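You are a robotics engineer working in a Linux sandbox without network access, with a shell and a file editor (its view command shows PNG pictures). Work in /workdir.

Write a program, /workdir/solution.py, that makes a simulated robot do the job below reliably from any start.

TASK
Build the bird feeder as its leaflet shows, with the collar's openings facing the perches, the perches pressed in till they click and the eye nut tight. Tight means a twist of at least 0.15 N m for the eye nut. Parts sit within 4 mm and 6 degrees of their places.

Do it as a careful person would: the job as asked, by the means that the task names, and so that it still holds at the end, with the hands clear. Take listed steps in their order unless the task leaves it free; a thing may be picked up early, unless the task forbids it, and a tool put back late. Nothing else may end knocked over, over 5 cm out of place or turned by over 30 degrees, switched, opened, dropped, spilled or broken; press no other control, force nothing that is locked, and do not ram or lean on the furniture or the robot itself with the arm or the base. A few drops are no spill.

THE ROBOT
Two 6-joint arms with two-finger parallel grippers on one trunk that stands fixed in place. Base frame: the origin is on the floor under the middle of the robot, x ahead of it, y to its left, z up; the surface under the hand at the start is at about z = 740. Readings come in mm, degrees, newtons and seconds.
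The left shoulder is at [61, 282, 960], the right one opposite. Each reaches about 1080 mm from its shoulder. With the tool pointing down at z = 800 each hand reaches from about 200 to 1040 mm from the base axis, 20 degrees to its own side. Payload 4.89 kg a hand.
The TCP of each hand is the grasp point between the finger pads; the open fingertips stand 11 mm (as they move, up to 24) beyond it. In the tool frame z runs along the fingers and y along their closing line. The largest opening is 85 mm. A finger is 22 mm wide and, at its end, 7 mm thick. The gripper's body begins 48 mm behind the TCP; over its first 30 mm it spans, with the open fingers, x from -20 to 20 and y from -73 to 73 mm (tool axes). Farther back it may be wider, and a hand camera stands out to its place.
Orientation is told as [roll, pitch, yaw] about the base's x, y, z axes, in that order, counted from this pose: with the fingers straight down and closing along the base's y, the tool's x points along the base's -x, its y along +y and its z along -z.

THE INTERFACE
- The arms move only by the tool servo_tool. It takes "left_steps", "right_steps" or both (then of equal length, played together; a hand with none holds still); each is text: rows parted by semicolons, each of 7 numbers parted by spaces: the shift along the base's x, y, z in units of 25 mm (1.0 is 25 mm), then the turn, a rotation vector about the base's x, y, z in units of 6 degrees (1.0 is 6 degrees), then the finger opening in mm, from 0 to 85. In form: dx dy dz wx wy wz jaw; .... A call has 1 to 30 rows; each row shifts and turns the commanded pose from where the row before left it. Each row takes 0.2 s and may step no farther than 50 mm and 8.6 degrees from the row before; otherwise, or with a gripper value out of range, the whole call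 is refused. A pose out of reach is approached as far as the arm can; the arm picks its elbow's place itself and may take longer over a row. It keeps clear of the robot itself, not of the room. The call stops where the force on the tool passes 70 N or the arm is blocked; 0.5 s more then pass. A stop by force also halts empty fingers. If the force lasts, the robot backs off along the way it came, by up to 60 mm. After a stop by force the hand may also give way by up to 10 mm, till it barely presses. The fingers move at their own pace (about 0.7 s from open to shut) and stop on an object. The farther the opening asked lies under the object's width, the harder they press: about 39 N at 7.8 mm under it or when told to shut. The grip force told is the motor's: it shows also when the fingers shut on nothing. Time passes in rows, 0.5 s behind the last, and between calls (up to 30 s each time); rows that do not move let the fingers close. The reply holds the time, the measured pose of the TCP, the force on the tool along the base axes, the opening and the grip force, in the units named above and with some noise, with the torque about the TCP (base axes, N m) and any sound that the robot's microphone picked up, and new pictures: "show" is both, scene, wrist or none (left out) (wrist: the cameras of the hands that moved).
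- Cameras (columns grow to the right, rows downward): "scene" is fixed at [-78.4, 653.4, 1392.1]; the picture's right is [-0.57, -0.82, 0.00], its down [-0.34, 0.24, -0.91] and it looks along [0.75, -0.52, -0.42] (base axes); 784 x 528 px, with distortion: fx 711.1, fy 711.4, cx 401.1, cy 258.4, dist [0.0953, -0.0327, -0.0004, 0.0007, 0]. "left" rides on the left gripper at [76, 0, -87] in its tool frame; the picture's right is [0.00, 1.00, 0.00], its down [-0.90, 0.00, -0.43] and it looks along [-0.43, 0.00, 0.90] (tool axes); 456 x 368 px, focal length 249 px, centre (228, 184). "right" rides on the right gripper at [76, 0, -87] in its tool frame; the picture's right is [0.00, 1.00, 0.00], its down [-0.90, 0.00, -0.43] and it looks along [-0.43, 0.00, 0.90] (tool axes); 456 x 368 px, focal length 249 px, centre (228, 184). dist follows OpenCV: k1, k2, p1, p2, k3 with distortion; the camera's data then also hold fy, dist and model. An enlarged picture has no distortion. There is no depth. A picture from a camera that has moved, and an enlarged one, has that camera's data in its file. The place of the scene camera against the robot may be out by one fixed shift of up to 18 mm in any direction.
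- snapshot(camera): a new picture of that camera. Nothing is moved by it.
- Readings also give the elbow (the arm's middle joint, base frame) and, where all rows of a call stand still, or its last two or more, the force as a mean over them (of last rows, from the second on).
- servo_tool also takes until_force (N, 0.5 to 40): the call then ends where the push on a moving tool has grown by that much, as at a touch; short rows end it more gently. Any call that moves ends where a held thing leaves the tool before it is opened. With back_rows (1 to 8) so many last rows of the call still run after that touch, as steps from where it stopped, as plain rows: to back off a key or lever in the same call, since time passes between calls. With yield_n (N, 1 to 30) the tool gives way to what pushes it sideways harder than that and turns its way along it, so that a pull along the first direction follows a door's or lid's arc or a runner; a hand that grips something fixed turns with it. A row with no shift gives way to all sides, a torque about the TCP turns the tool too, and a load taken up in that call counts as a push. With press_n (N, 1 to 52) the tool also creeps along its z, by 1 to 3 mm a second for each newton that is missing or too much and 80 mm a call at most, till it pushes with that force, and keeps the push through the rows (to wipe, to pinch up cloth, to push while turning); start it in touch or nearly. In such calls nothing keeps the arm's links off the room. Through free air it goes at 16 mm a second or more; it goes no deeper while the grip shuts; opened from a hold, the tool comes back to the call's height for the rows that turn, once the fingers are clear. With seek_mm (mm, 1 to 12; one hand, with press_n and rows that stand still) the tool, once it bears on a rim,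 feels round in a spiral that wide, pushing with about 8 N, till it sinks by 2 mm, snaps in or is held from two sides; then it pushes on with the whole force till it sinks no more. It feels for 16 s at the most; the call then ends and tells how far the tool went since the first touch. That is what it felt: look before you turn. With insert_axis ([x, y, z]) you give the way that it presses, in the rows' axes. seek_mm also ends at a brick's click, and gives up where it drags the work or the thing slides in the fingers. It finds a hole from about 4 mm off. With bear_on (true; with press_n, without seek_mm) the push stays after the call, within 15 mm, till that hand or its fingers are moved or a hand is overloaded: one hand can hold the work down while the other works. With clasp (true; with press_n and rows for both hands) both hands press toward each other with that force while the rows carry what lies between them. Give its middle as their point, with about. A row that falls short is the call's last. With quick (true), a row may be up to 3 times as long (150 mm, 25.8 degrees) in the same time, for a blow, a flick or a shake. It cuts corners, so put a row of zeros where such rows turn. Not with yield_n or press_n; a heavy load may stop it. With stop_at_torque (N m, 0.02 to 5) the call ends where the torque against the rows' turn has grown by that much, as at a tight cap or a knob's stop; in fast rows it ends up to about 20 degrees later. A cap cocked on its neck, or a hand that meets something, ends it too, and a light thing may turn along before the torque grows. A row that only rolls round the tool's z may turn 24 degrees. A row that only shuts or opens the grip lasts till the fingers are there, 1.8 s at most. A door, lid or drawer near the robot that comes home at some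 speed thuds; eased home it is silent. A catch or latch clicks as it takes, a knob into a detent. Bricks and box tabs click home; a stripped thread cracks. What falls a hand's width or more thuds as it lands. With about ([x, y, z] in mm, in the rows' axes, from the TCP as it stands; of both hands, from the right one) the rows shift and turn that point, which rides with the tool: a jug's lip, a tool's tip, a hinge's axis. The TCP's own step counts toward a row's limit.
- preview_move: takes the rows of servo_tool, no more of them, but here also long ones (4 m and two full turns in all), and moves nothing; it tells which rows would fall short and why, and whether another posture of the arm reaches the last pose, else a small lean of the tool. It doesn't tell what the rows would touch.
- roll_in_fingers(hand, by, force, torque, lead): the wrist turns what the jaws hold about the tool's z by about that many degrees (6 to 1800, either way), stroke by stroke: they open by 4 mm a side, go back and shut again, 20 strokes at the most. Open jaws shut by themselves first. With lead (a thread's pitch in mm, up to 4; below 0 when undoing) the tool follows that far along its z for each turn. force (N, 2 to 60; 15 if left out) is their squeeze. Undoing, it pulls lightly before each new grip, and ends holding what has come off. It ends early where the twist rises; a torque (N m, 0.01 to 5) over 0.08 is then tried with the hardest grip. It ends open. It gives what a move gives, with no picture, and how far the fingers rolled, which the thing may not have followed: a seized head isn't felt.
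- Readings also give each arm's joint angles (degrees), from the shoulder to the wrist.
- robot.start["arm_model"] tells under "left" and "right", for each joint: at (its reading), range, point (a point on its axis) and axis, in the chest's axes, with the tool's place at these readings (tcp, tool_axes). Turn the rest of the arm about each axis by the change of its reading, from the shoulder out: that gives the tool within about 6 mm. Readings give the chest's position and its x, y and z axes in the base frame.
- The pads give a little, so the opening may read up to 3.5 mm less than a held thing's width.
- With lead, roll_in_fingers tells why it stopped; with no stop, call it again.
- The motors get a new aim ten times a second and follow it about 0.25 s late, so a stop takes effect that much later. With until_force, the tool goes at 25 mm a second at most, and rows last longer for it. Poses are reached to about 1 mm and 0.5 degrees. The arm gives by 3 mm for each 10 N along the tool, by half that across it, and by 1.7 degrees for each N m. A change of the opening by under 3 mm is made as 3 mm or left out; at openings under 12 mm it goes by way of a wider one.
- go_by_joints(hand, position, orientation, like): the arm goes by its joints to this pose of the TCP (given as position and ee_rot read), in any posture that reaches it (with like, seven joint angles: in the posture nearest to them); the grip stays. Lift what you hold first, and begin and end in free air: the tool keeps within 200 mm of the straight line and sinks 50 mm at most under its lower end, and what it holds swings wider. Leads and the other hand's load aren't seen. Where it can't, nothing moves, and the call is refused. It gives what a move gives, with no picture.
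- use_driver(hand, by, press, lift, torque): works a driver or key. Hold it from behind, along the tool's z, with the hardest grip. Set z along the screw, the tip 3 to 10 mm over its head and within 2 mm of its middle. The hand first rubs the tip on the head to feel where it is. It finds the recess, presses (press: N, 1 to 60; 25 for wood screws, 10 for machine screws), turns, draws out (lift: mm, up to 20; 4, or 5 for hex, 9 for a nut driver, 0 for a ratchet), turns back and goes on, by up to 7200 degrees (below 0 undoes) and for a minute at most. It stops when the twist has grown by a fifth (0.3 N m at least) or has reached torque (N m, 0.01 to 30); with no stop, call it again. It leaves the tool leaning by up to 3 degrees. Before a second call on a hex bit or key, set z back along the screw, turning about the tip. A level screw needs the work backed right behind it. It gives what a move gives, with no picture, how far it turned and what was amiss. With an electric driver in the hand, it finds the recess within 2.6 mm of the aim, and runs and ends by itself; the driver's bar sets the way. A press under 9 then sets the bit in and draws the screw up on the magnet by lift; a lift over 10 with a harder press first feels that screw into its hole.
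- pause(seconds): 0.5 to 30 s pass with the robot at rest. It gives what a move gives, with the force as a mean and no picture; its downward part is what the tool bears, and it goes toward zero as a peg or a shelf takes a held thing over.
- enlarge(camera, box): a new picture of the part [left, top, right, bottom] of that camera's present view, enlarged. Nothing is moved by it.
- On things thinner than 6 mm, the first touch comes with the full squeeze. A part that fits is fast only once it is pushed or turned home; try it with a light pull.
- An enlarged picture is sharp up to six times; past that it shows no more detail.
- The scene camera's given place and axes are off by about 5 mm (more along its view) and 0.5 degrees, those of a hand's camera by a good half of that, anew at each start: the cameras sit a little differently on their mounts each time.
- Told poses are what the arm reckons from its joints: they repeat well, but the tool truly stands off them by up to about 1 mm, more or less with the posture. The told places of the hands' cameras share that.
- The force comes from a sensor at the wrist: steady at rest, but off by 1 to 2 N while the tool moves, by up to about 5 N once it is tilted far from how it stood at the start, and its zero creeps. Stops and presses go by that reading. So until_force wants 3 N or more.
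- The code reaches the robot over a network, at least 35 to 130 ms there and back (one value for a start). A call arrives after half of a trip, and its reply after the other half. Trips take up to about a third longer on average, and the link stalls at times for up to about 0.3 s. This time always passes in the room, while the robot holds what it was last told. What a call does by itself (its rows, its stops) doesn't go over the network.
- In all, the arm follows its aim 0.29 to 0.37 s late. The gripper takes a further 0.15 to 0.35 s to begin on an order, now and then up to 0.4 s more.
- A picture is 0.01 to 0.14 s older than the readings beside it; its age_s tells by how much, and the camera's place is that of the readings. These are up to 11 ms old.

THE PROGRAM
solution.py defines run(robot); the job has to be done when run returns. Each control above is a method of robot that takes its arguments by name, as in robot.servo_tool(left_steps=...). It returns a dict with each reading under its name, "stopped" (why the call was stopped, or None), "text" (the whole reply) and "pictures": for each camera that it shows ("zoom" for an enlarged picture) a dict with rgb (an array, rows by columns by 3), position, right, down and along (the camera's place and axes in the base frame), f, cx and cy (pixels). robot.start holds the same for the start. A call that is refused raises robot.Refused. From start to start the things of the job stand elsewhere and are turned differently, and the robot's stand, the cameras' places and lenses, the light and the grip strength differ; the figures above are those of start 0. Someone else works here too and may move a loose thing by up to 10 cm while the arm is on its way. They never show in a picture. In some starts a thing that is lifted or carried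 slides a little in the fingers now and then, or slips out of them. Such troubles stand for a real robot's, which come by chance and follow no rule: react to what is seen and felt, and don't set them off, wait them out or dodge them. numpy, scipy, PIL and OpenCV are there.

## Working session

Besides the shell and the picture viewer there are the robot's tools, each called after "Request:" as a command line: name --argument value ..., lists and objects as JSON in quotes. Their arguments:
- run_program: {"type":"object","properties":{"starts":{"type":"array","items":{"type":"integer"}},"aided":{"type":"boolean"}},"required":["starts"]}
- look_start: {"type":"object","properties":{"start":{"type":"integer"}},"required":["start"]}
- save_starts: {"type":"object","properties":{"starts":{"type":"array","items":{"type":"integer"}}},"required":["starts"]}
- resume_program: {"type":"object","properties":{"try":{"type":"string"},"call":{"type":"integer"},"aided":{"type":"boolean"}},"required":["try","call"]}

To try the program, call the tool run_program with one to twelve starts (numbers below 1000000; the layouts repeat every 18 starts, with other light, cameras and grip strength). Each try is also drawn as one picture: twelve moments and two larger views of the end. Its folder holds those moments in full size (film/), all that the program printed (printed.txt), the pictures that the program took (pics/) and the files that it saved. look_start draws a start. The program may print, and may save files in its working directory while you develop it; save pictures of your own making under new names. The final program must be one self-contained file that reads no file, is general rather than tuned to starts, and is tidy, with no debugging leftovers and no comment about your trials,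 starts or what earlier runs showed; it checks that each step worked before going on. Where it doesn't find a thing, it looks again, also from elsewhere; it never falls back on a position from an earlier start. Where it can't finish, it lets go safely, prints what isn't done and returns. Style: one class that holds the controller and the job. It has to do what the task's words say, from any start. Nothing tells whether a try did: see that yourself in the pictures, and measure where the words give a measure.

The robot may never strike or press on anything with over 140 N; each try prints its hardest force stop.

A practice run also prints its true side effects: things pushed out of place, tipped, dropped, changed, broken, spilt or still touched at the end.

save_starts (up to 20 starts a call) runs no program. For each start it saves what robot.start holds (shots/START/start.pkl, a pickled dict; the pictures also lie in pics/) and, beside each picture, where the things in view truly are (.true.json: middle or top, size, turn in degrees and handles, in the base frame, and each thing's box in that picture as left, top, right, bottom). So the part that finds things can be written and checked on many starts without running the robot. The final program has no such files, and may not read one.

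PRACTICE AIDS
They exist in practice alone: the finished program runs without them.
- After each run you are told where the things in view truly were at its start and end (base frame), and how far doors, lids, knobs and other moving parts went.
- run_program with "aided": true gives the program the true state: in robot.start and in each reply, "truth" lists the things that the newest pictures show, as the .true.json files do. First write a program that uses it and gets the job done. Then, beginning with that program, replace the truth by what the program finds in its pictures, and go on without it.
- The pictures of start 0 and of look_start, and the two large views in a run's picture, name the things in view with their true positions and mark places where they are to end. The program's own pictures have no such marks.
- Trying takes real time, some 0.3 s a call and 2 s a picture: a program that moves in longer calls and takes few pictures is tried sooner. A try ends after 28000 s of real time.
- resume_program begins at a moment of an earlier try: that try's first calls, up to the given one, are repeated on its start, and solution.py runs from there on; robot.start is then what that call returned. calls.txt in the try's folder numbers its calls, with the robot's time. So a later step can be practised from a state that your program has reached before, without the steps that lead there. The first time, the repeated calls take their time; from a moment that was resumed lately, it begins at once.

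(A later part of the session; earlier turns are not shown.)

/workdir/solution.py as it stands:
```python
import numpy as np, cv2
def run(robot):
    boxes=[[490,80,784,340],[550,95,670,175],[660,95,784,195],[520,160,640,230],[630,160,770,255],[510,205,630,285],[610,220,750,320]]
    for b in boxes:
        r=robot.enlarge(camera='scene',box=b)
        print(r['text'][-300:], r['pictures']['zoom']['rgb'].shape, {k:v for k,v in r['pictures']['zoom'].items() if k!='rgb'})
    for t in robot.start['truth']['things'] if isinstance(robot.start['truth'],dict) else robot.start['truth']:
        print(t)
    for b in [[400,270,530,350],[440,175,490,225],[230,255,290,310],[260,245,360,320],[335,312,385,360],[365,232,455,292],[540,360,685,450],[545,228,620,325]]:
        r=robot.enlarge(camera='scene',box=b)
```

View /workdir/scratch/a.png

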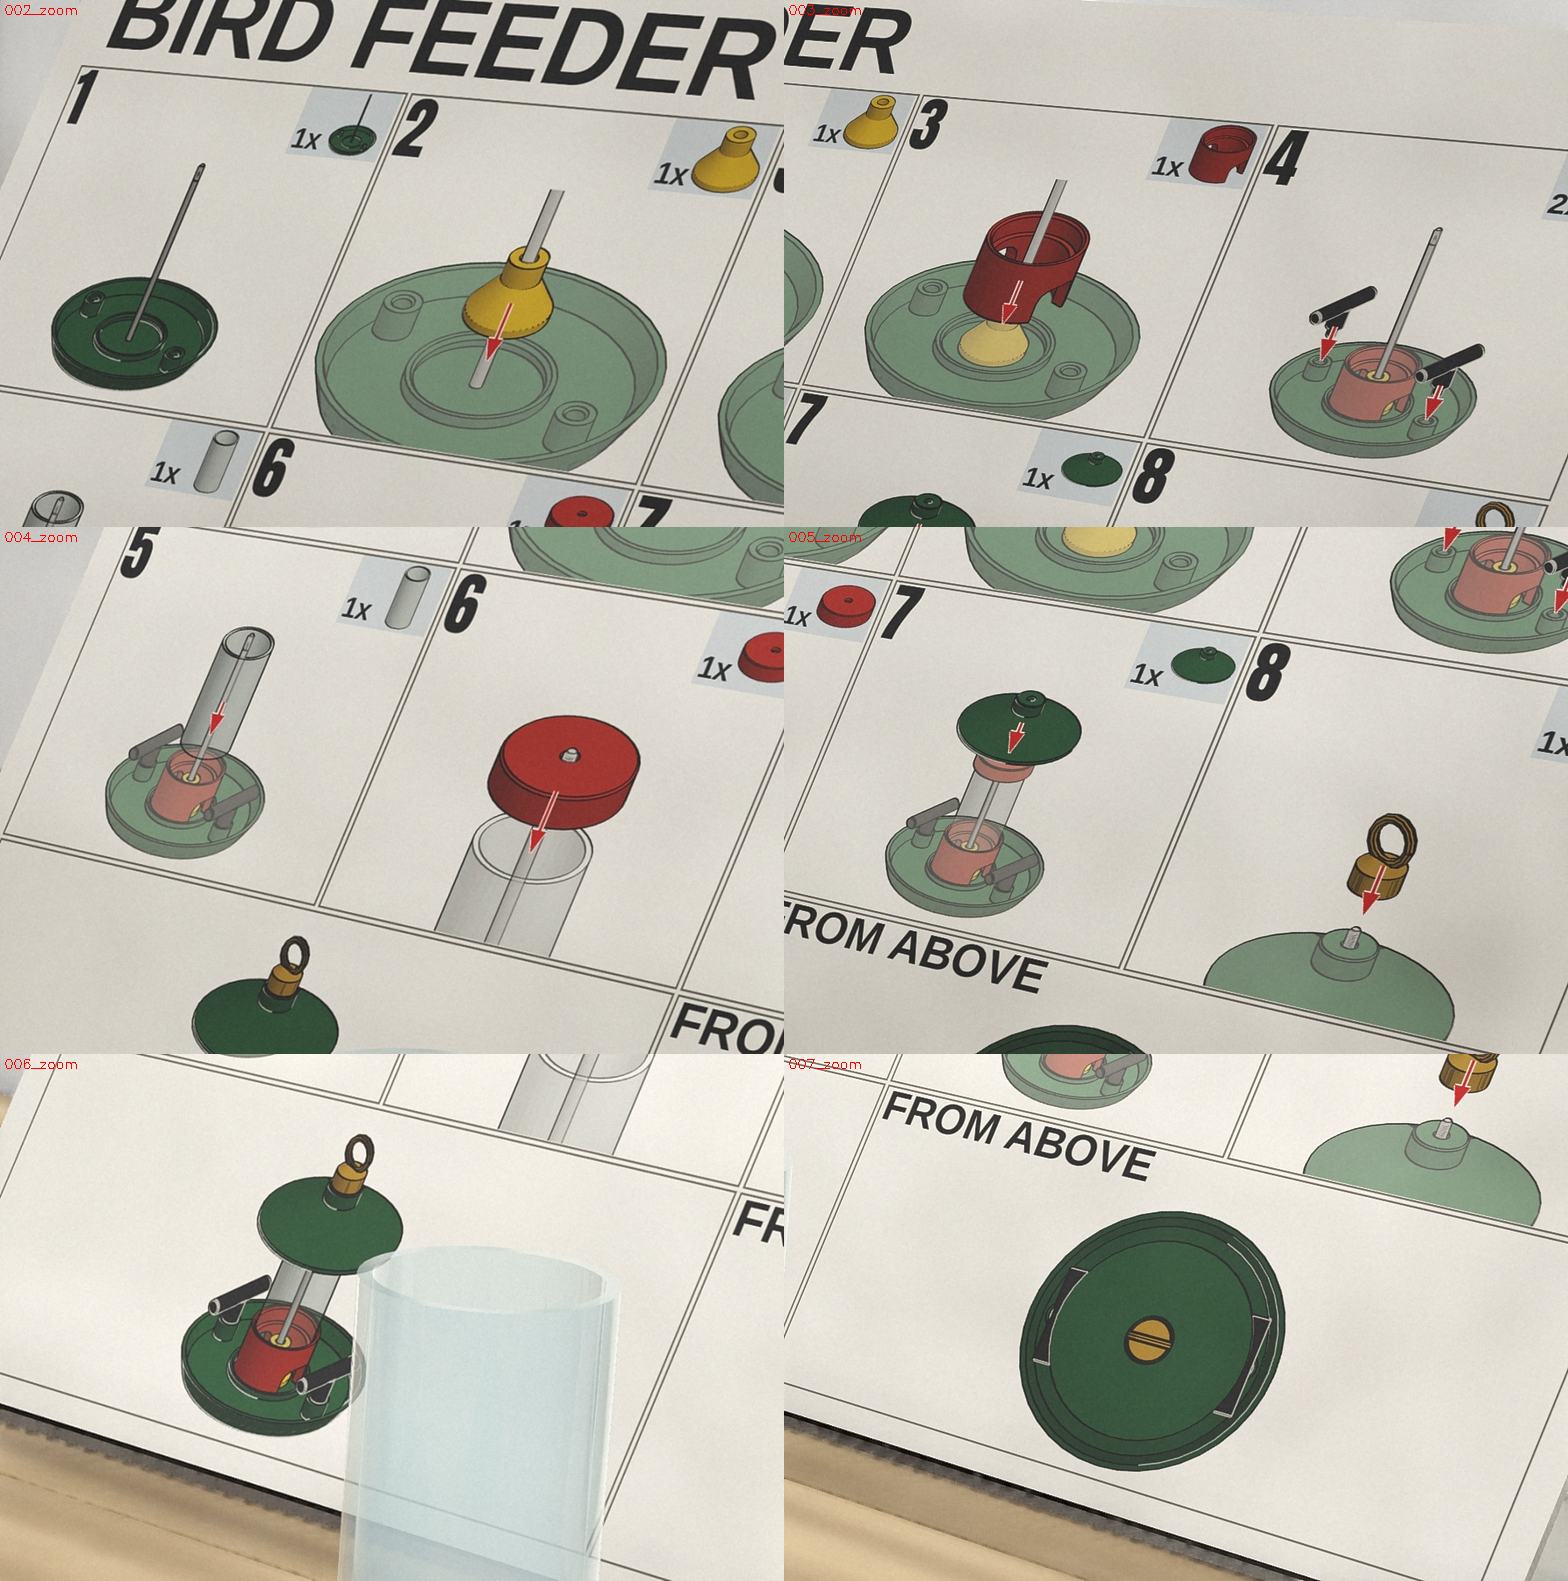

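View /workdir/scratch/b.png

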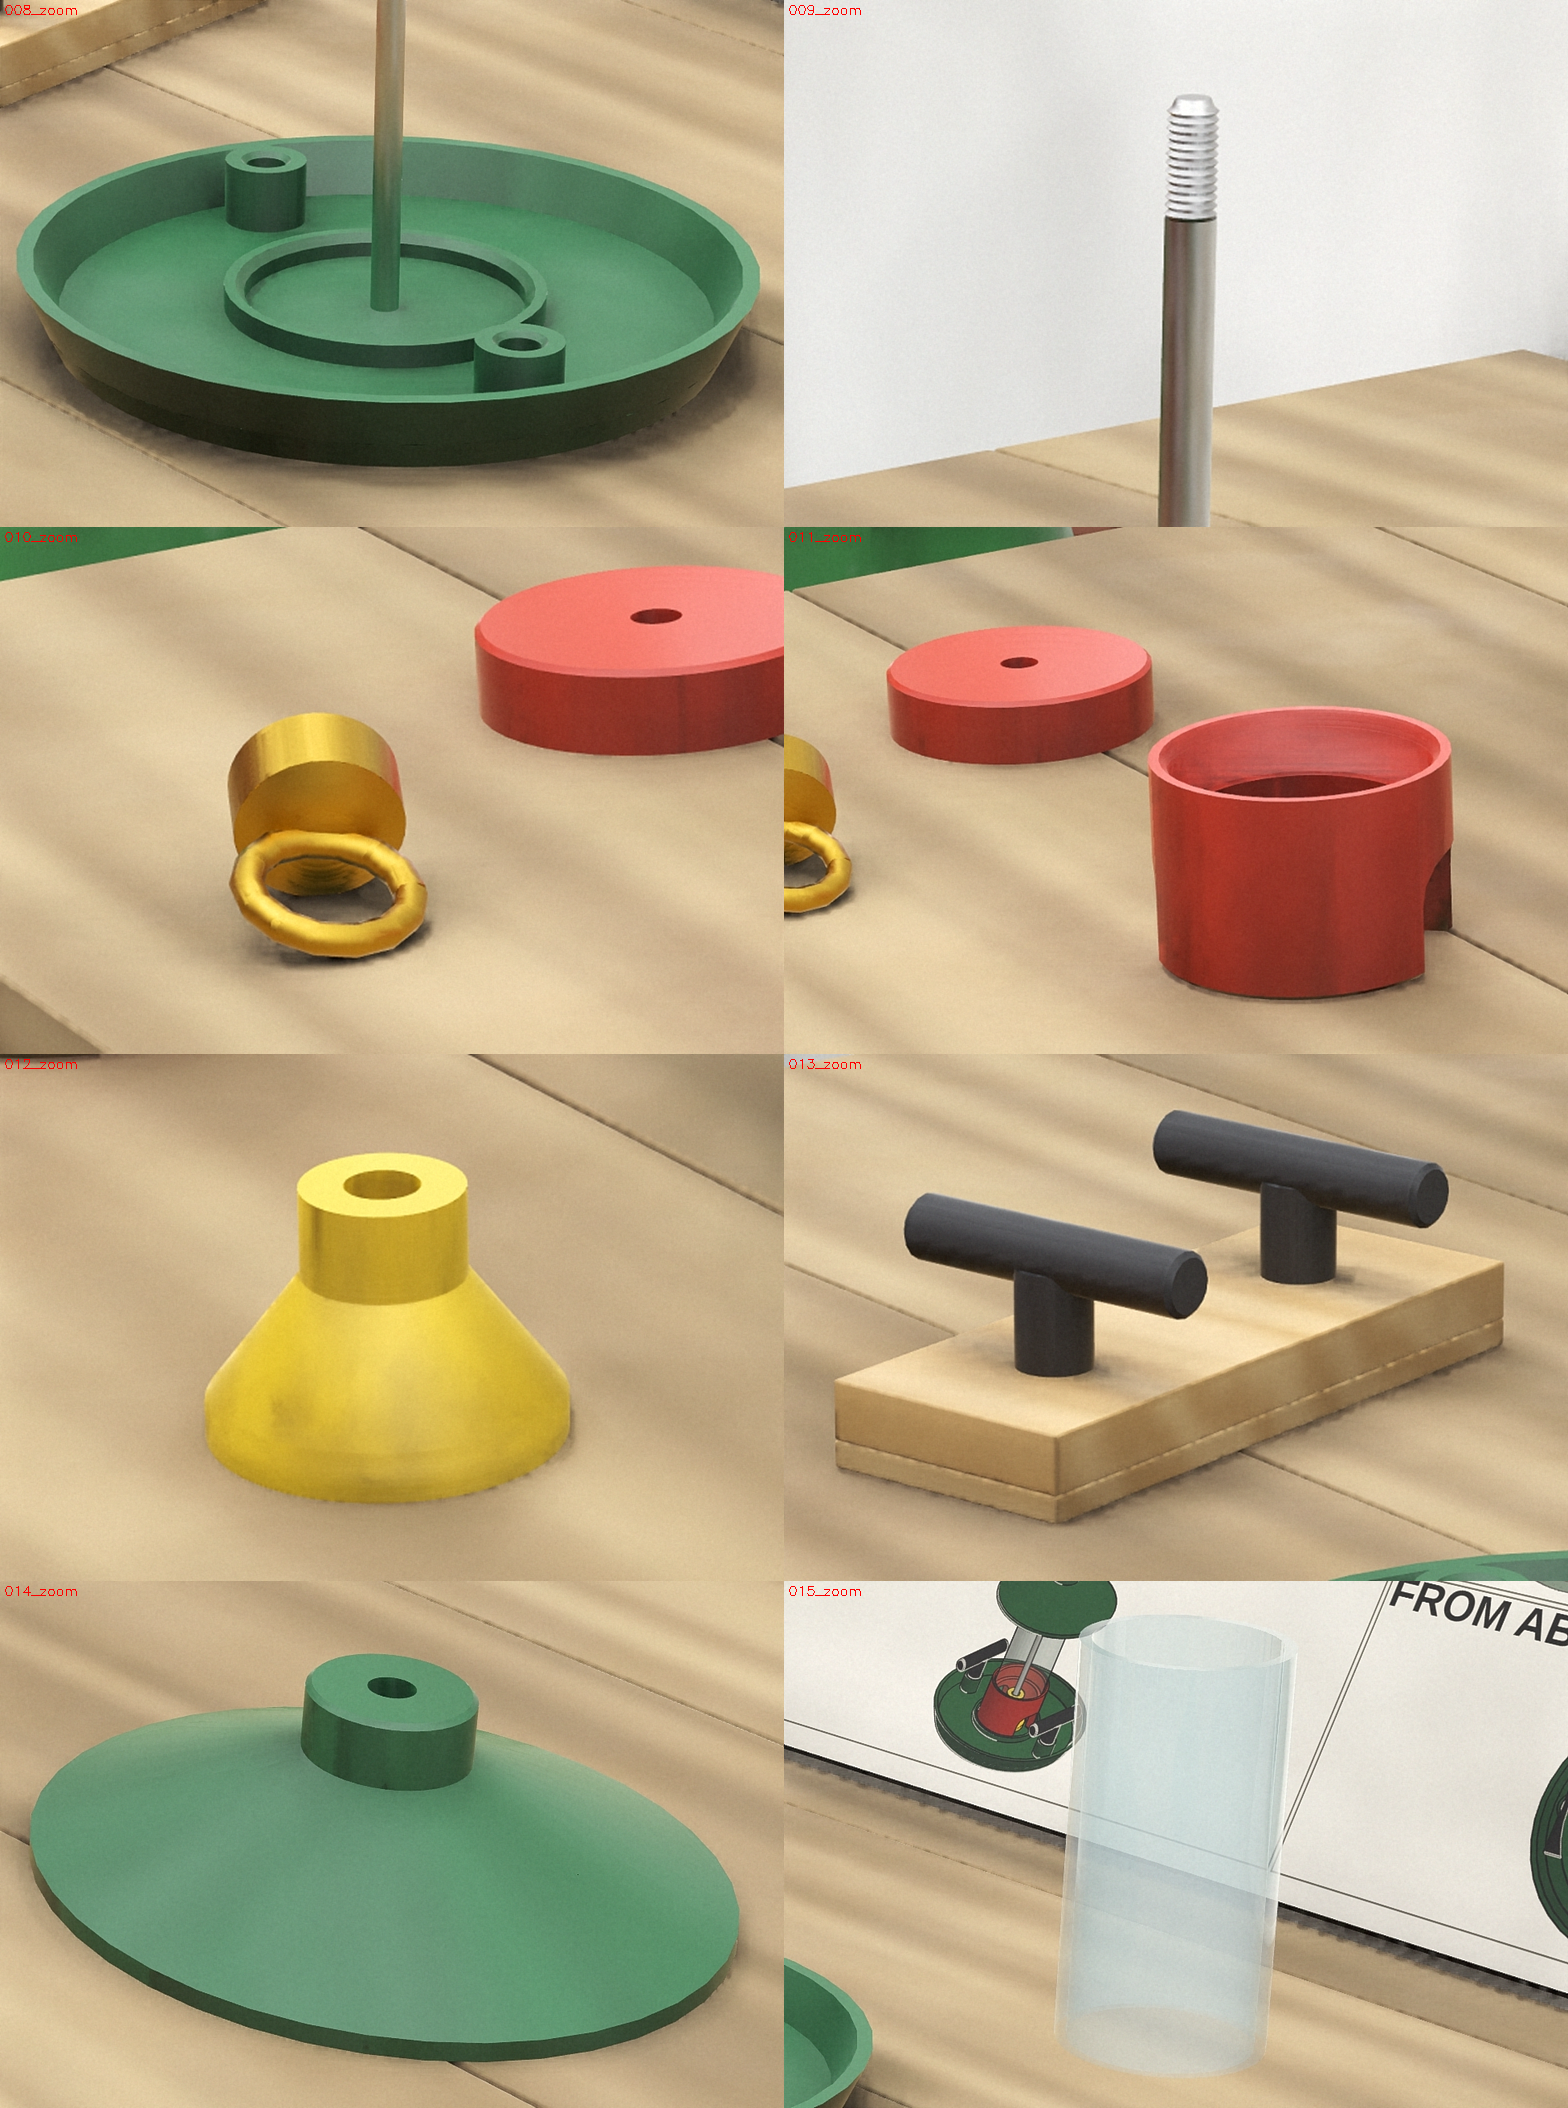

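```bash
cd /workdir; python3 -c "
import cv2,numpy as np
a=cv2.imread('scratch/sheet1.png');b=cv2.imread('scratch/sheet2.png')
cv2.imwrite('scratch/a.png',cv2.resize(np.hstack([a,b]),None,fx=0.62,fy=0.62,interpolation=cv2.INTER_AREA))
import pickle
ims=[]
for s in range(18):
    d=pickle.load(open(f'shots/{s}/start.pkl','rb'))
    im=d['pictures']['right']['rgb'][:,:,::-1].copy(); cv2.putText(im,str(s),(10,30),0,1,(0,0,255),2); ims.append(cv2.resize(im,None,fx=0.68,fy=0.68,interpolation=cv2.INTER_AREA))
cv2.imwrite('scratch/b.png',np.vstack([np.hstack(ims[i:i+6]) for i in (0,6,12)]))
"
```

```text
(no output)
```

View /workdir/scratch/a.png

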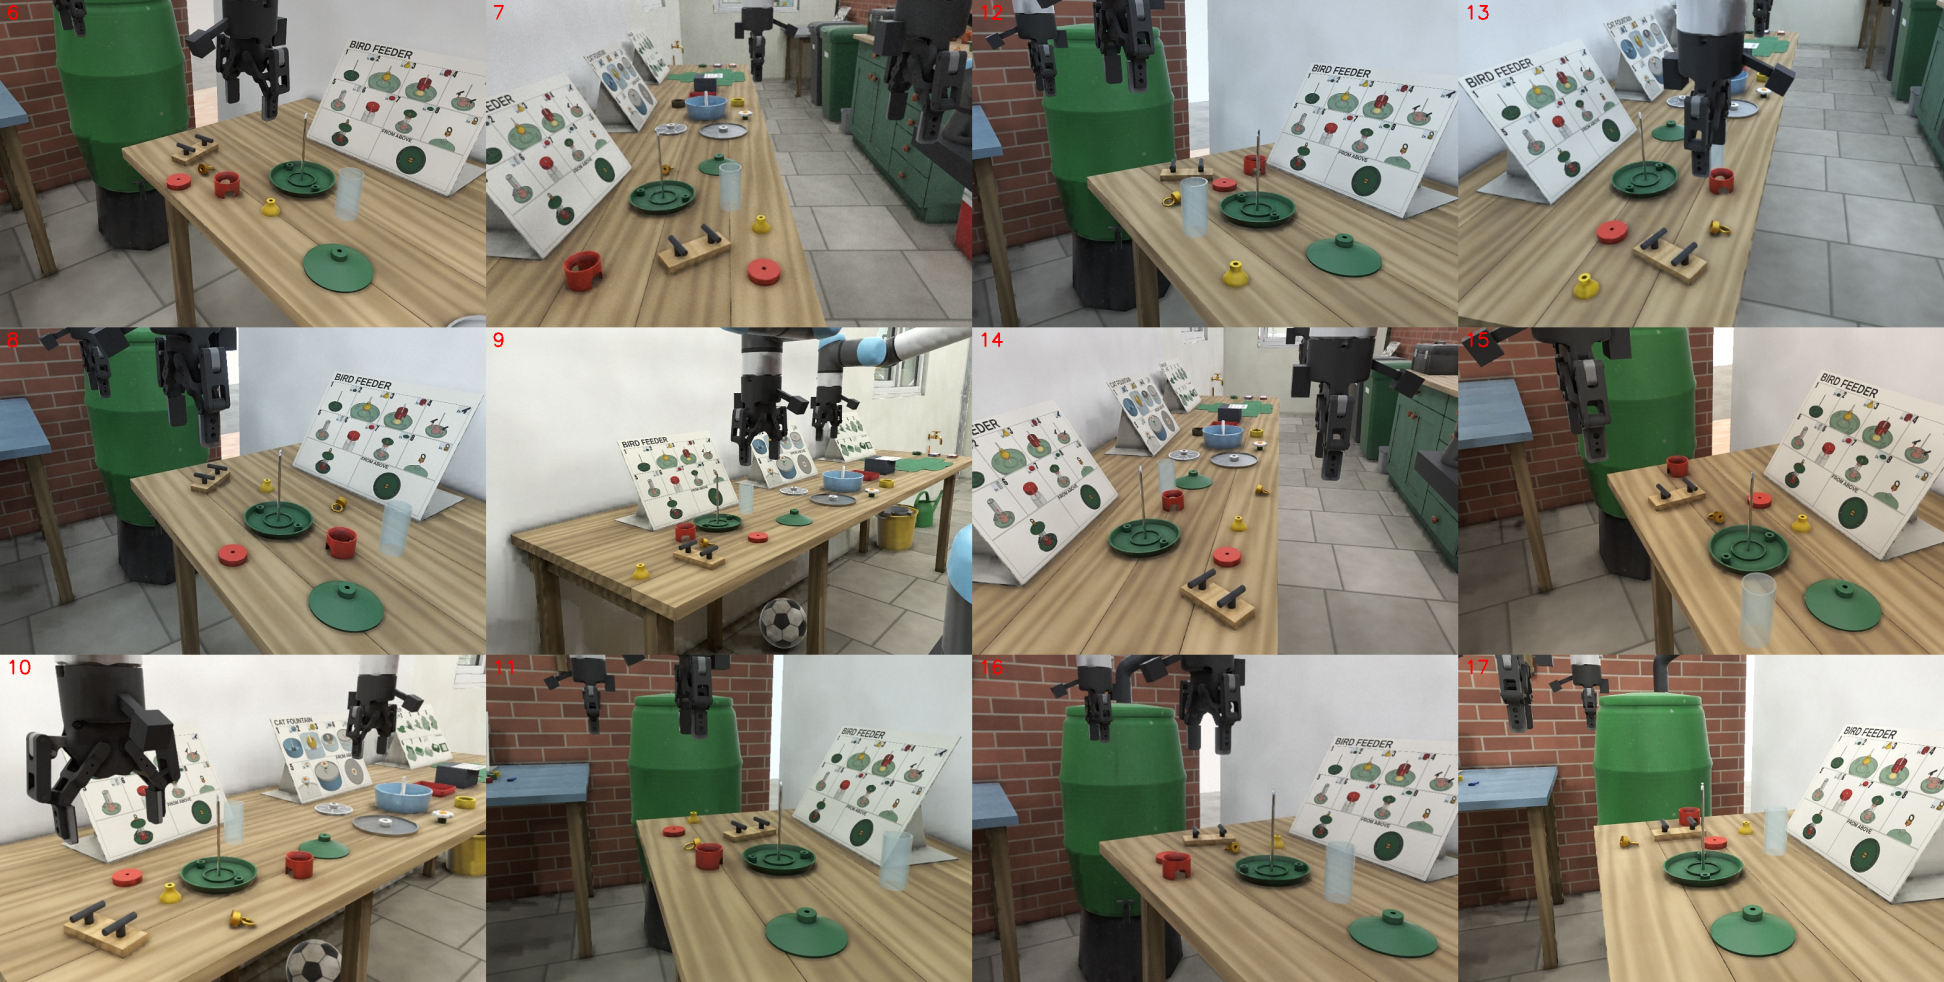

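View /workdir/scratch/b.png

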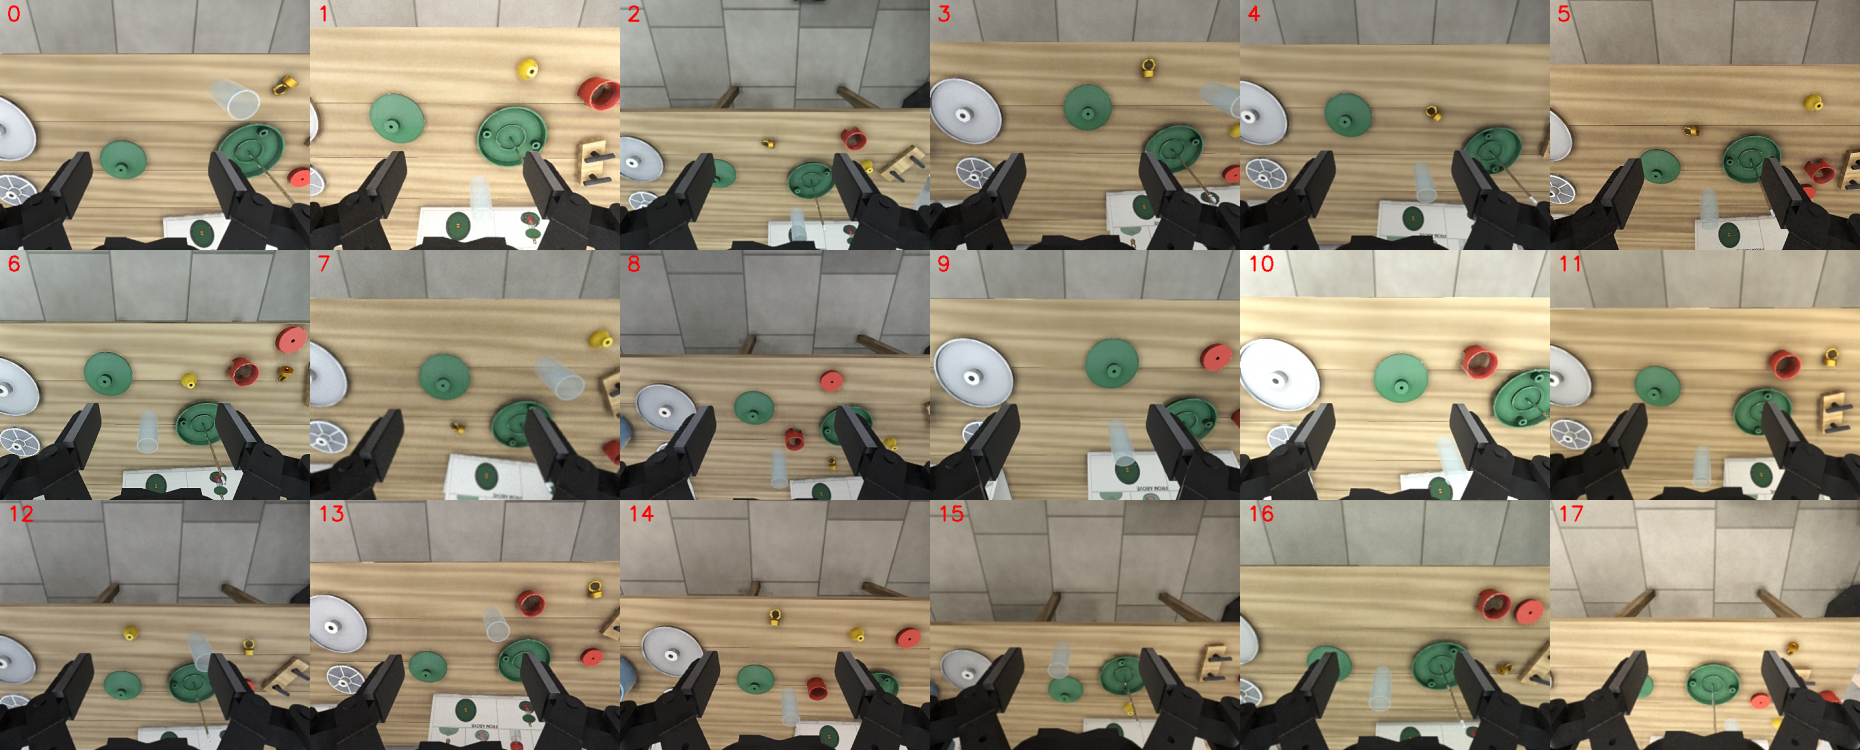

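```bash
mkdir -p /workdir/dev; cd /workdir; cat > dev/base.py <<'E'
import numpy as np, cv2, pickle
from scipy.spatial.transform import Rotation as Rot
DOWN=np.diag([-1.,1.,-1.])
def rot(axis,deg): return Rot.from_rotvec(np.radians(deg)*np.asarray(axis,float)/np.linalg.norm(axis)).as_matrix()
def att(az,tilt=0.):
    "tool pointing toward azimuth az, leaning tilt from the vertical; camera on the low side for tilt>0"
    return rot([0,0,1],az)@rot([0,1,0],-tilt)@DOWN
def project(pic,P):
    d=np.asarray(P,float)-pic['position']; z=d@pic['along']
    return np.stack([pic['cx']+pic['f']*(d@pic['right'])/z,pic['cy']+pic['f']*(d@pic['down'])/z],-1)
class Dev:
    def __init__(s,robot):
        s.r=robot; s.last=robot.start; s.jaw={h:min(85.,robot.start[h+'_finger_gap']) for h in('left','right')}; s.n=0
    def pose(s,h):
        return np.array(s.last[h+'_position'],float),Rot.from_euler('xyz',s.last[h+'_ee_rot'],degrees=True).as_matrix()@DOWN
    def take(s,r,quiet=False):
        s.last=r
        return r
    def say(s,h,tag=''):
        r=s.last
        print(tag,'t',r['time_s'],r[h+'_position'],r[h+'_ee_rot'],'F',r[h+'_ft_force'],'T',r[h+'_wrist_torque'],'gap',r[h+'_finger_gap'],r[h+'_finger_force'],'q',r[h+'_joint angles'],'stop',r['stopped'],{k:v for k,v in r.items() if 'sound' in k or 'heard' in k})
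    def move(s,h,p=None,R=None,jaw=None,step=30.,turn=8.,rest=0,**kw):
        p0,R0=s.pose(h)
        p=p0 if p is None else np.asarray(p,float); R=R0 if R is None else R
        if jaw is not None: s.jaw[h]=jaw
        w=Rot.from_matrix(R@R0.T).as_rotvec(degrees=True); d=p-p0
        n=max(1,int(np.ceil(max(np.linalg.norm(d)/step,np.linalg.norm(w)/turn))))
        rows=[np.r_[d/n/25,w/n/6,s.jaw[h]]]*n+[np.r_[np.zeros(6),s.jaw[h]]]*rest
        for i in range(0,len(rows),30):
            s.take(s.r.servo_tool(**{h+'_steps':';'.join(' '.join('%.4f'%v for v in r) for r in rows[i:i+30])},**kw))
            if s.last['stopped']: break
        return s.last
    def grip(s,h,jaw,rows=4):
        s.jaw[h]=jaw
        return s.take(s.r.servo_tool(**{h+'_steps':';'.join(['0 0 0 0 0 0 %.1f'%jaw]*rows)}))
    def zoom(s,cam,P,rad,tag=None,h=None):
        if cam=='scene': pic=s.r.start['pictures']['scene']
        else:
            p,R=s.pose(cam)
            pic=dict(position=p+R@[76,0,-87],right=R@[0,1,0],down=R@[-.9024,0,-.431],along=R@[-.431,0,.9024],f=249.4,cx=228,cy=184)
        u=project(pic,P); r=rad*pic['f']/((np.asarray(P)-pic['position'])@pic['along'])
        W,H=(784,528) if cam=='scene' else (456,368)
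        box=[max(0,u[0]-r),max(0,u[1]-r),min(W,u[0]+r),min(H,u[1]+r)]
        z=s.r.enlarge(camera=cam,box=[int(round(b)) for b in box])['pictures']['zoom']
        if tag: s.keep(tag,z)
        return z
    def snap(s,cam,tag=None):
        r=s.r.snapshot(camera=cam); z=r['pictures'][cam]
        if tag: s.keep(tag,z)
        return z
    def keep(s,tag,z):
        z=dict(z); z['hands']={h:s.pose(h) for h in('left','right')}; z['gaps']={h:s.last[h+'_finger_gap'] for h in('left','right')}
        pickle.dump(z,open(tag+'.pkl','wb'))
    def truth(s):
        out={}
        for t in s.r.start['truth']: out.setdefault(t['name'],[]).append(t)
        return out
E
cat > dev/e1.py <<'E'
def run(robot):
    d=Dev(robot)
    cam=robot.start['pictures']['scene']
    P=np.array([640,-400,980.])
    v=P-cam['position']; az=np.degrees(np.arctan2(v[1],v[0]))
    for name,a in (('side',az-90),('front',az)):
        d.move('right',P,att(a),jaw=85); d.say('right')
        for jaw in (85,50,18,0):
            d.grip('right',jaw); d.say('right')
            d.zoom('scene',P+[0,0,65],110,f'{name}{jaw}')
    print(d.last['text'])
    d.move('right',P-[0,0,100],att(az-90),jaw=85)
    d.snap('scene','whole')
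    for jaw in (85,50,18,0):
        d.grip('right',jaw); d.snap('right',f'own{jaw}')
    z=d.zoom('right',d.pose('right')[0],20,'ownzoom'); print(z['rgb'].shape,z['f'])
    r=robot.snapshot(camera='left'); print(r.keys(), r['text'])
E
cat dev/base.py dev/e1.py > solution.py
```

```text
(no output)
```

Request:
run_program --starts '[1]' --aided true

```text
start 1: the program ran to its end; ended at 35 s after 30 calls; force stops 0; side effects: none; picture: runs/004_start1/film.png
truly, at the start (base frame, mm): feeder dish middle [836.0, -224.0, 829.0], turned -104.0 degrees; seed cone middle [688.0, -207.0, 754.0], turned 86.0 degrees; port collar middle [730.0, -67.0, 760.0], turned 135.0 degrees; seed tube middle [978.0, -291.0, 790.0], turned -159.0 degrees; tube top middle [752.0, 92.0, 747.0], turned -49.0 degrees; rain roof middle [796.0, -480.0, 758.0], turned 153.0 degrees; perch middle [872.0, -28.0, 764.0], turned 14.0 degrees; perch middle [940.0, -10.0, 764.0], turned 14.0 degrees; eye nut middle [664.0, 27.0, 749.0], turned -18.0 degrees; perch block middle [906.0, -19.0, 748.0], turned -76.0 degrees
truly, at the end (base frame, mm): feeder dish middle [836.0, -224.0, 829.0], turned -104.0 degrees; seed cone middle [688.0, -207.0, 754.0], turned 86.0 degrees; port collar middle [730.0, -67.0, 760.0], turned 135.0 degrees; seed tube middle [978.0, -291.0, 790.0], turned -159.0 degrees; tube top middle [752.0, 92.0, 747.0], turned -49.0 degrees; rain roof middle [796.0, -480.0, 758.0], turned 153.0 degrees; perch middle [872.0, -28.0, 764.0], turned 14.0 degrees; perch middle [940.0, -10.0, 764.0], turned 14.0 degrees; eye nut middle [664.0, 27.0, 749.0], turned -18.0 degrees; fountain top middle [775.0, -735.0, 750.0], turned 0.0 degrees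; perch block middle [906.0, -19.0, 748.0], turned -76.0 degrees
0.1, -0.1, -39.0] F [-0.1, -0.1, -0.2] T [0.04, 0.0, -0.01] gap 85.1 0.0 q [-11.4, 13.9, 0.0, 98.7, 112.6, 90.2, 27.6] stop None {}
 t 3.4 [639.5, -400.2, 980.0] [-0.2, -0.1, -38.9] F [0.0, 0.1, -0.2] T [0.01, 0.0, 0.0] gap 85.1 0.0 q [-11.3, 14.0, 0.0, 98.6, 112.5, 90.2, 27.6] stop None {}
 t 5.8 [639.5, -400.2, 980.1] [-0.2, -0.1, -38.9] F [0.2, -0.1, -0.2] T [0.03, 0.02, 0.0] gap 50.4 0.0 q [-11.3, 14.0, 0.0, 98.6, 112.5, 90.2, 27.6] stop None {}
 t 8.2 [639.5, -400.2, 980.1] [-0.2, -0.1, -38.9] F [0.1, -0.2, 0.0] T [0.05, 0.01, 0.0] gap 18.5 0.1 q [-11.3, 14.0, 0.0, 98.6, 112.5, 90.2, 27.6] stop None {}
 t 10.5 [639.5, -400.2, 980.1] [-0.2, -0.1, -38.9] F [0.0, -0.1, -0.1] T [0.03, 0.0, 0.0] gap 0.0 23.1 q [-11.3, 14.0, 0.0, 98.6, 112.5, 90.2, 27.6] stop None {}
 t 13.9 [639.5, -400.3, 980.0] [0.1, 0.2, 50.9] F [0.3, 0.2, -0.4] T [-0.01, 0.04, 0.0] gap 84.7 0.0 q [-11.3, 14.0, 0.0, 98.5, 112.3, 90.1, -62.3] stop None {}
 t 15.5 [639.5, -400.3, 980.0] [0.1, 0.2, 50.8] F [-0.4, 0.1, -0.2] T [-0.01, -0.06, 0.0] gap 84.7 0.1 q [-11.3, 14.0, 0.0, 98.5, 112.3, 90.1, -62.2] stop None {}
 t 17.9 [639.6, -400.3, 980.0] [0.1, 0.2, 50.8] F [-0.1, 0.2, -0.7] T [-0.02, -0.02, 0.0] gap 49.9 0.0 q [-11.3, 14.0, 0.0, 98.5, 112.3, 90.1, -62.2] stop None {}
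 t 20.3 [639.5, -400.3, 980.0] [0.1, 0.2, 50.8] F [-0.1, 0.4, -0.6] T [-0.05, -0.02, 0.01] gap 18.0 0.1 q [-11.3, 14.0, 0.0, 98.5, 112.3, 90.1, -62.2] stop None {}
 t 22.4 [639.6, -400.3, 980.0] [0.1, 0.2, 50.8] F [0.1, 0.2, -0.3] T [-0.01, 0.03, 0.0] gap 0.0 24.2 q [-11.3, 14.0, 0.0, 98.5, 112.3, 90.1, -62.2] stop None {}
time_s: 22.4
left_position: [695.2, 298.0, 982.1]
left_ee_rot: [0.0, 0.0, 0.0]
left_ft_force: [-0.2, 0.5, -0.4]
left_mean force: [-0.29, 0.41, -0.3]
left_wrist_torque: [-0.06, -0.02, 0.0]
left_finger_gap: 85.1
left_finger_force: 0.2
left_joint angles: [-1.1, 22.5, 0.0, 86.7, 109.2, 90.0, -1.1]
left_elbow: [223.0, 416.1, 1353.0]
right_position: [639.6, -400.3, 980.0]
right_ee_rot: [0.1, 0.2, 50.8]
right_ft_force: [0.1, 0.2, -0.3]
right_mean force: [0.04, 0.29, -0.4]
right_wrist_torque: [-0.01, 0.03, 0.0]
right_finger_gap: 0.0
right_finger_force: 24.2
right_joint angles: [-11.3, 14.0, 0.0, 98.5, 112.3, 90.1, -62.2]
right_elbow: [161.8, -433.1, 1372.1]
right joints allow a turn about the tool's z of: [230.0, -110.0]
chest position: [-0.1, -0.1, 960.1]
chest axes: [[1.0, 0.0, 0.0], [0.0, 1.0, 0.0], [0.0, 0.0, 1.0]]
(368, 456, 3) 1019.9
dict_keys(['stopped', 'text', 'taken', 'truth', 'pictures']) taken
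```

```bash
cd /workdir; ls runs/004_start1; cat > scratch/grid.py <<'E'
import sys; sys.path.insert(0,'/workdir/dev')
from base import *
ims=[]
for name in ('side85','side18','front85','front50','front18','front0'):
    z=pickle.load(open(f'runs/004_start1/{name}.pkl','rb')); im=z['rgb'][:,:,::-1].copy()
    im=(255*(im/255.)**0.6).astype(np.uint8)
    p,R=z['hands']['right']; ax=0 if name[0]=='s' else 1
    for a in range(-100,101,20):
        for b in range(-160,41,20):
            q=np.zeros(3); q[ax]=a; q[2]=b
            u=project(z,p+R@q); cv2.circle(im,tuple(np.round(u).astype(int)),2 if a or b else 4,(0,0,255) if a%100 and b%100 else (0,255,255),-1)
    ims.append(im[:,110:-110]); print(im.shape)
cv2.imwrite('scratch/a.png',np.vstack([np.hstack(ims[:3]),np.hstack(ims[3:])]))
E
python3 scratch/grid.py
```

```text
calls.txt
film
film.png
front0.pkl
front18.pkl
front50.pkl
front85.pkl
own0.pkl
own18.pkl
own50.pkl
own85.pkl
ownzoom.pkl
pics
printed.txt
side0.pkl
side18.pkl
side50.pkl
side85.pkl
solution.py
whole.pkl
(527, 784, 3)
(527, 784, 3)
(527, 784, 3)
(527, 784, 3)
(527, 784, 3)
(527, 784, 3)
```

View /workdir/scratch/a.png

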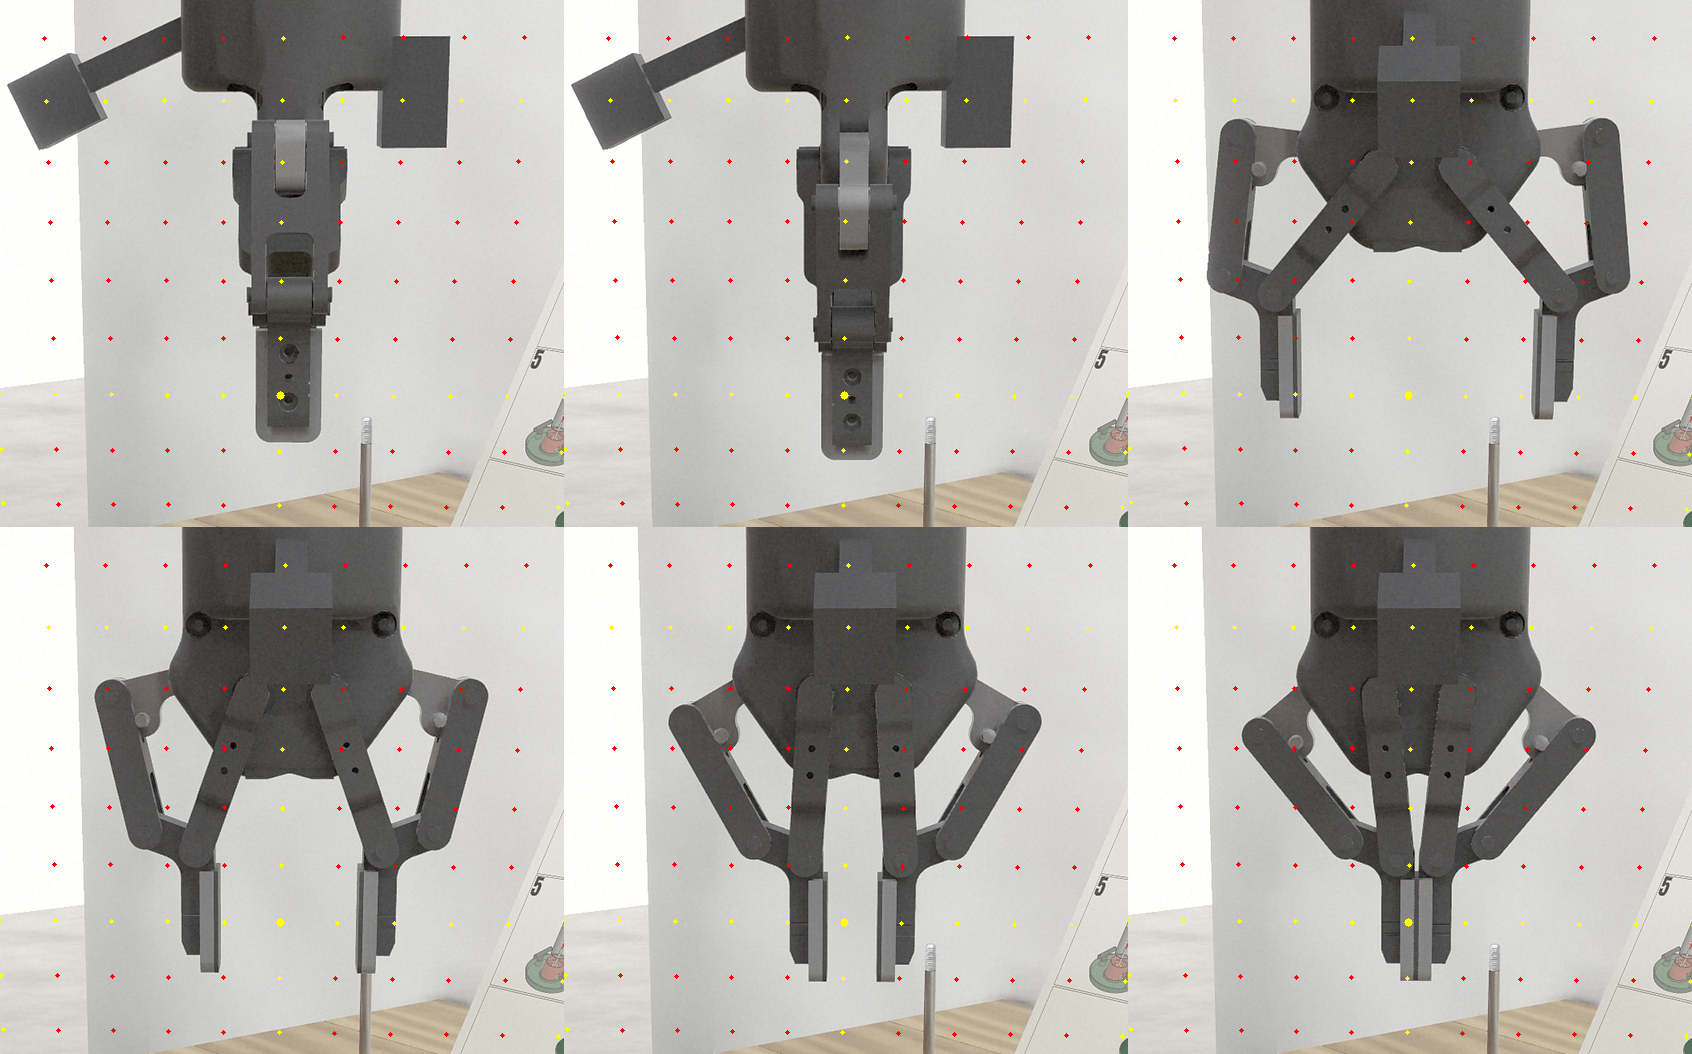

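```bash
cd /workdir; cat >> dev/base.py <<'E'
    def view(s,h,P,az,tilt,dist,rad,tag,off=(0,0)):
        R=att(az,tilt); ray=R@np.array([-.431,0,.9024])+R@np.array([.9024,0,.431])*0.25
        ray/=np.linalg.norm(ray)
        p=np.asarray(P,float)-ray*dist-R@[76,0,-87]
        s.via(h,p,R)
        s.say(h,tag)
        return s.zoom(h,P,rad,tag)
    def via(s,h,p,R,z=975):
        p0,R0=s.pose(h)
        if p0[2]<z: s.move(h,[p0[0],p0[1],z])
        s.move(h,[p[0],p[1],max(z,p[2])],R)
        s.move(h,p,R,rest=1)
E
cat > dev/e2.py <<'E'
def run(robot):
    d=Dev(robot); T=d.truth(); h='right'
    d.move('left',[450,450,1050])
    c=lambda n,i=0:np.array(T[n][i]['centre'])
    D=c('feeder dish')*[1,1,0]+[0,0,750]
    for k,(az,tilt,dist) in enumerate([(0,0,345),(60,0,345),(-60,0,345),(10,38,260),(-40,38,260),(60,38,260)]):
        d.view(h,D,az,tilt,dist,90,f'dish{k}')
        d.snap(h,f'dishfull{k}')
    for n,rad,views in (('seed cone',28,[(0,-5,170),(-20,38,170),(30,30,170)]),('port collar',40,[(0,-5,190),(-45,35,170),(45,35,170)]),('tube top',38,[(30,-5,180),(10,38,170)]),
                ('eye nut',28,[(20,-5,165),(-20,35,165),(70,35,165)]),('rain roof',70,[(0,-5,210),(0,38,200)]),('seed tube',65,[(-20,25,230),(-30,38,210)]),('perch',45,[(20,15,200),(14,38,180),(45,38,190)])):
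        for k,(az,tilt,dist) in enumerate(views):
            d.view(h,c(n),az,tilt,dist,rad,n.split()[-1]+str(k))
E
cat dev/base.py dev/e2.py > solution.py
```

```text
(no output)
```

Request:
run_program --starts '[1]' --aided true

```text
start 1: the program ran to its end; ended at 143 s after 99 calls; force stops 0; side effects: none; picture: runs/005_start1/film.png
truly, at the start (base frame, mm): feeder dish middle [836.0, -224.0, 829.0], turned -104.0 degrees; seed cone middle [688.0, -207.0, 754.0], turned 86.0 degrees; port collar middle [730.0, -67.0, 760.0], turned 135.0 degrees; seed tube middle [978.0, -291.0, 790.0], turned -159.0 degrees; tube top middle [752.0, 92.0, 747.0], turned -49.0 degrees; rain roof middle [796.0, -480.0, 758.0], turned 153.0 degrees; perch middle [872.0, -28.0, 764.0], turned 14.0 degrees; perch middle [940.0, -10.0, 764.0], turned 14.0 degrees; eye nut middle [664.0, 27.0, 749.0], turned -18.0 degrees; perch block middle [906.0, -19.0, 748.0], turned -76.0 degrees
truly, at the end (base frame, mm): feeder dish middle [836.0, -224.0, 829.0], turned -104.0 degrees; seed cone middle [688.0, -207.0, 754.0], turned 86.0 degrees; port collar middle [730.0, -67.0, 760.0], turned 135.0 degrees; seed tube middle [978.0, -291.0, 790.0], turned -159.0 degrees; tube top middle [752.0, 92.0, 747.0], turned -49.0 degrees; rain roof middle [796.0, -480.0, 758.0], turned 153.0 degrees; perch middle [872.0, -28.0, 764.0], turned 14.0 degrees; perch middle [940.0, -10.0, 764.0], turned 14.0 degrees; eye nut middle [664.0, 27.0, 749.0], turned -18.0 degrees; perch block middle [906.0, -19.0, 748.0], turned -76.0 degrees; leaflet middle [1167.0, -245.0, 873.0], turned -89.0 degrees
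7.0, 855.7] [-0.1, 4.7, -0.1] F [0.3, -0.3, 0.4] T [0.06, 0.05, 0.02] gap 85.1 0.0 q [16.2, 51.6, 0.0, 56.2, 103.2, 88.7, 16.2] stop None {}
collar1 t 63.8 [721.9, -59.3, 848.9] [0.1, -34.9, -44.8] F [-0.3, -1.7, 1.3] T [0.22, -0.01, 0.17] gap 85.1 0.0 q [28.5, 45.0, 0.0, 81.5, 137.9, 123.2, 69.8] stop None {}
collar2 t 70.9 [721.4, -74.6, 849.4] [-0.2, -35.0, 44.9] F [-2.2, -0.8, -0.4] T [0.08, -0.27, -0.14] gap 85.1 0.1 q [11.2, 37.7, 0.0, 102.0, 170.0, 71.6, -28.6] stop None {}
top0 t 77.0 [787.2, 104.3, 888.9] [0.8, 2.7, 30.9] F [0.2, 0.1, 0.0] T [-0.01, 0.03, 0.02] gap 85.1 0.0 q [27.0, 77.0, 0.0, 1.2, 75.4, 89.4, -3.9] stop None {}
top1 t 82.3 [736.6, 89.8, 836.2] [0.1, -37.9, 10.0] F [-1.7, -0.2, 0.2] T [-0.05, -0.19, -0.05] gap 85.1 0.2 q [31.6, 51.0, 0.0, 80.5, 167.4, 103.1, 17.4] stop None {}
nut0 t 88.4 [710.7, 44.1, 820.4] [-0.1, 5.2, 20.3] F [0.0, 0.5, -0.3] T [-0.06, -0.01, 0.04] gap 85.1 0.2 q [25.7, 54.0, 0.0, 56.9, 105.6, 89.6, 5.4] stop None {}
nut1 t 95.1 [657.0, 29.3, 834.4] [-0.5, -35.1, -19.7] F [-1.2, -1.8, 0.9] T [0.16, -0.11, 0.17] gap 85.1 0.1 q [35.5, 43.7, 0.0, 90.2, 155.3, 118.5, 49.8] stop None {}
nut2 t 102.3 [661.5, 20.2, 834.1] [-0.2, -34.9, 70.1] F [-1.4, 0.2, -0.5] T [0.02, -0.16, -0.16] gap 85.1 0.1 q [17.1, 39.4, 0.0, 99.4, 161.8, 63.0, -47.3] stop None {}
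roof0 t 110.7 [840.2, -479.9, 874.0] [-0.1, 5.2, -0.2] F [0.2, 0.1, -0.1] T [0.0, 0.05, 0.03] gap 85.1 0.0 q [-13.8, 48.7, 0.0, 58.7, 102.4, 91.3, -13.6] stop None {}
roof1 t 116.5 [757.6, -479.2, 866.0] [0.2, -37.8, -0.5] F [-1.1, -1.1, 1.0] T [0.05, -0.06, 0.07] gap 85.1 0.1 q [-20.1, 32.6, 0.0, 112.2, 180.9, 77.9, -15.7] stop None {}
tube0 t 122.5 [948.0, -280.4, 927.9] [0.0, -24.8, -19.8] F [-0.7, -0.5, 0.9] T [0.03, -0.06, 0.06] gap 85.1 0.1 q [2.9, 51.7, 0.0, 55.3, 130.1, 99.3, 20.8] stop None {}
tube1 t 126.9 [938.2, -267.6, 904.8] [0.4, -38.3, -30.0] F [-1.2, -2.1, 1.3] T [0.21, -0.07, 0.23] gap 85.1 0.0 q [6.9, 52.3, 0.0, 64.8, 149.6, 111.6, 30.5] stop None {}
perch0 t 132.9 [878.8, -25.8, 878.5] [0.0, -14.8, 19.8] F [-0.5, -0.1, 0.2] T [0.0, -0.07, -0.01] gap 85.1 0.1 q [17.0, 58.0, 0.0, 46.4, 119.2, 89.3, -2.7] stop None {}
perch1 t 137.9 [849.8, -33.1, 858.8] [0.1, -38.2, 14.1] F [-2.0, -1.3, 0.6] T [0.07, -0.17, 0.04] gap 85.1 0.1 q [18.0, 51.3, 0.0, 76.2, 165.7, 92.3, 3.1] stop None {}
perch2 t 143.2 [849.9, -49.5, 865.7] [0.1, -37.9, 45.2] F [-2.0, -0.7, 0.0] T [0.04, -0.21, -0.15] gap 85.1 0.1 q [10.6, 49.5, 0.0, 77.0, 159.1, 69.5, -28.6] stop None {}
```

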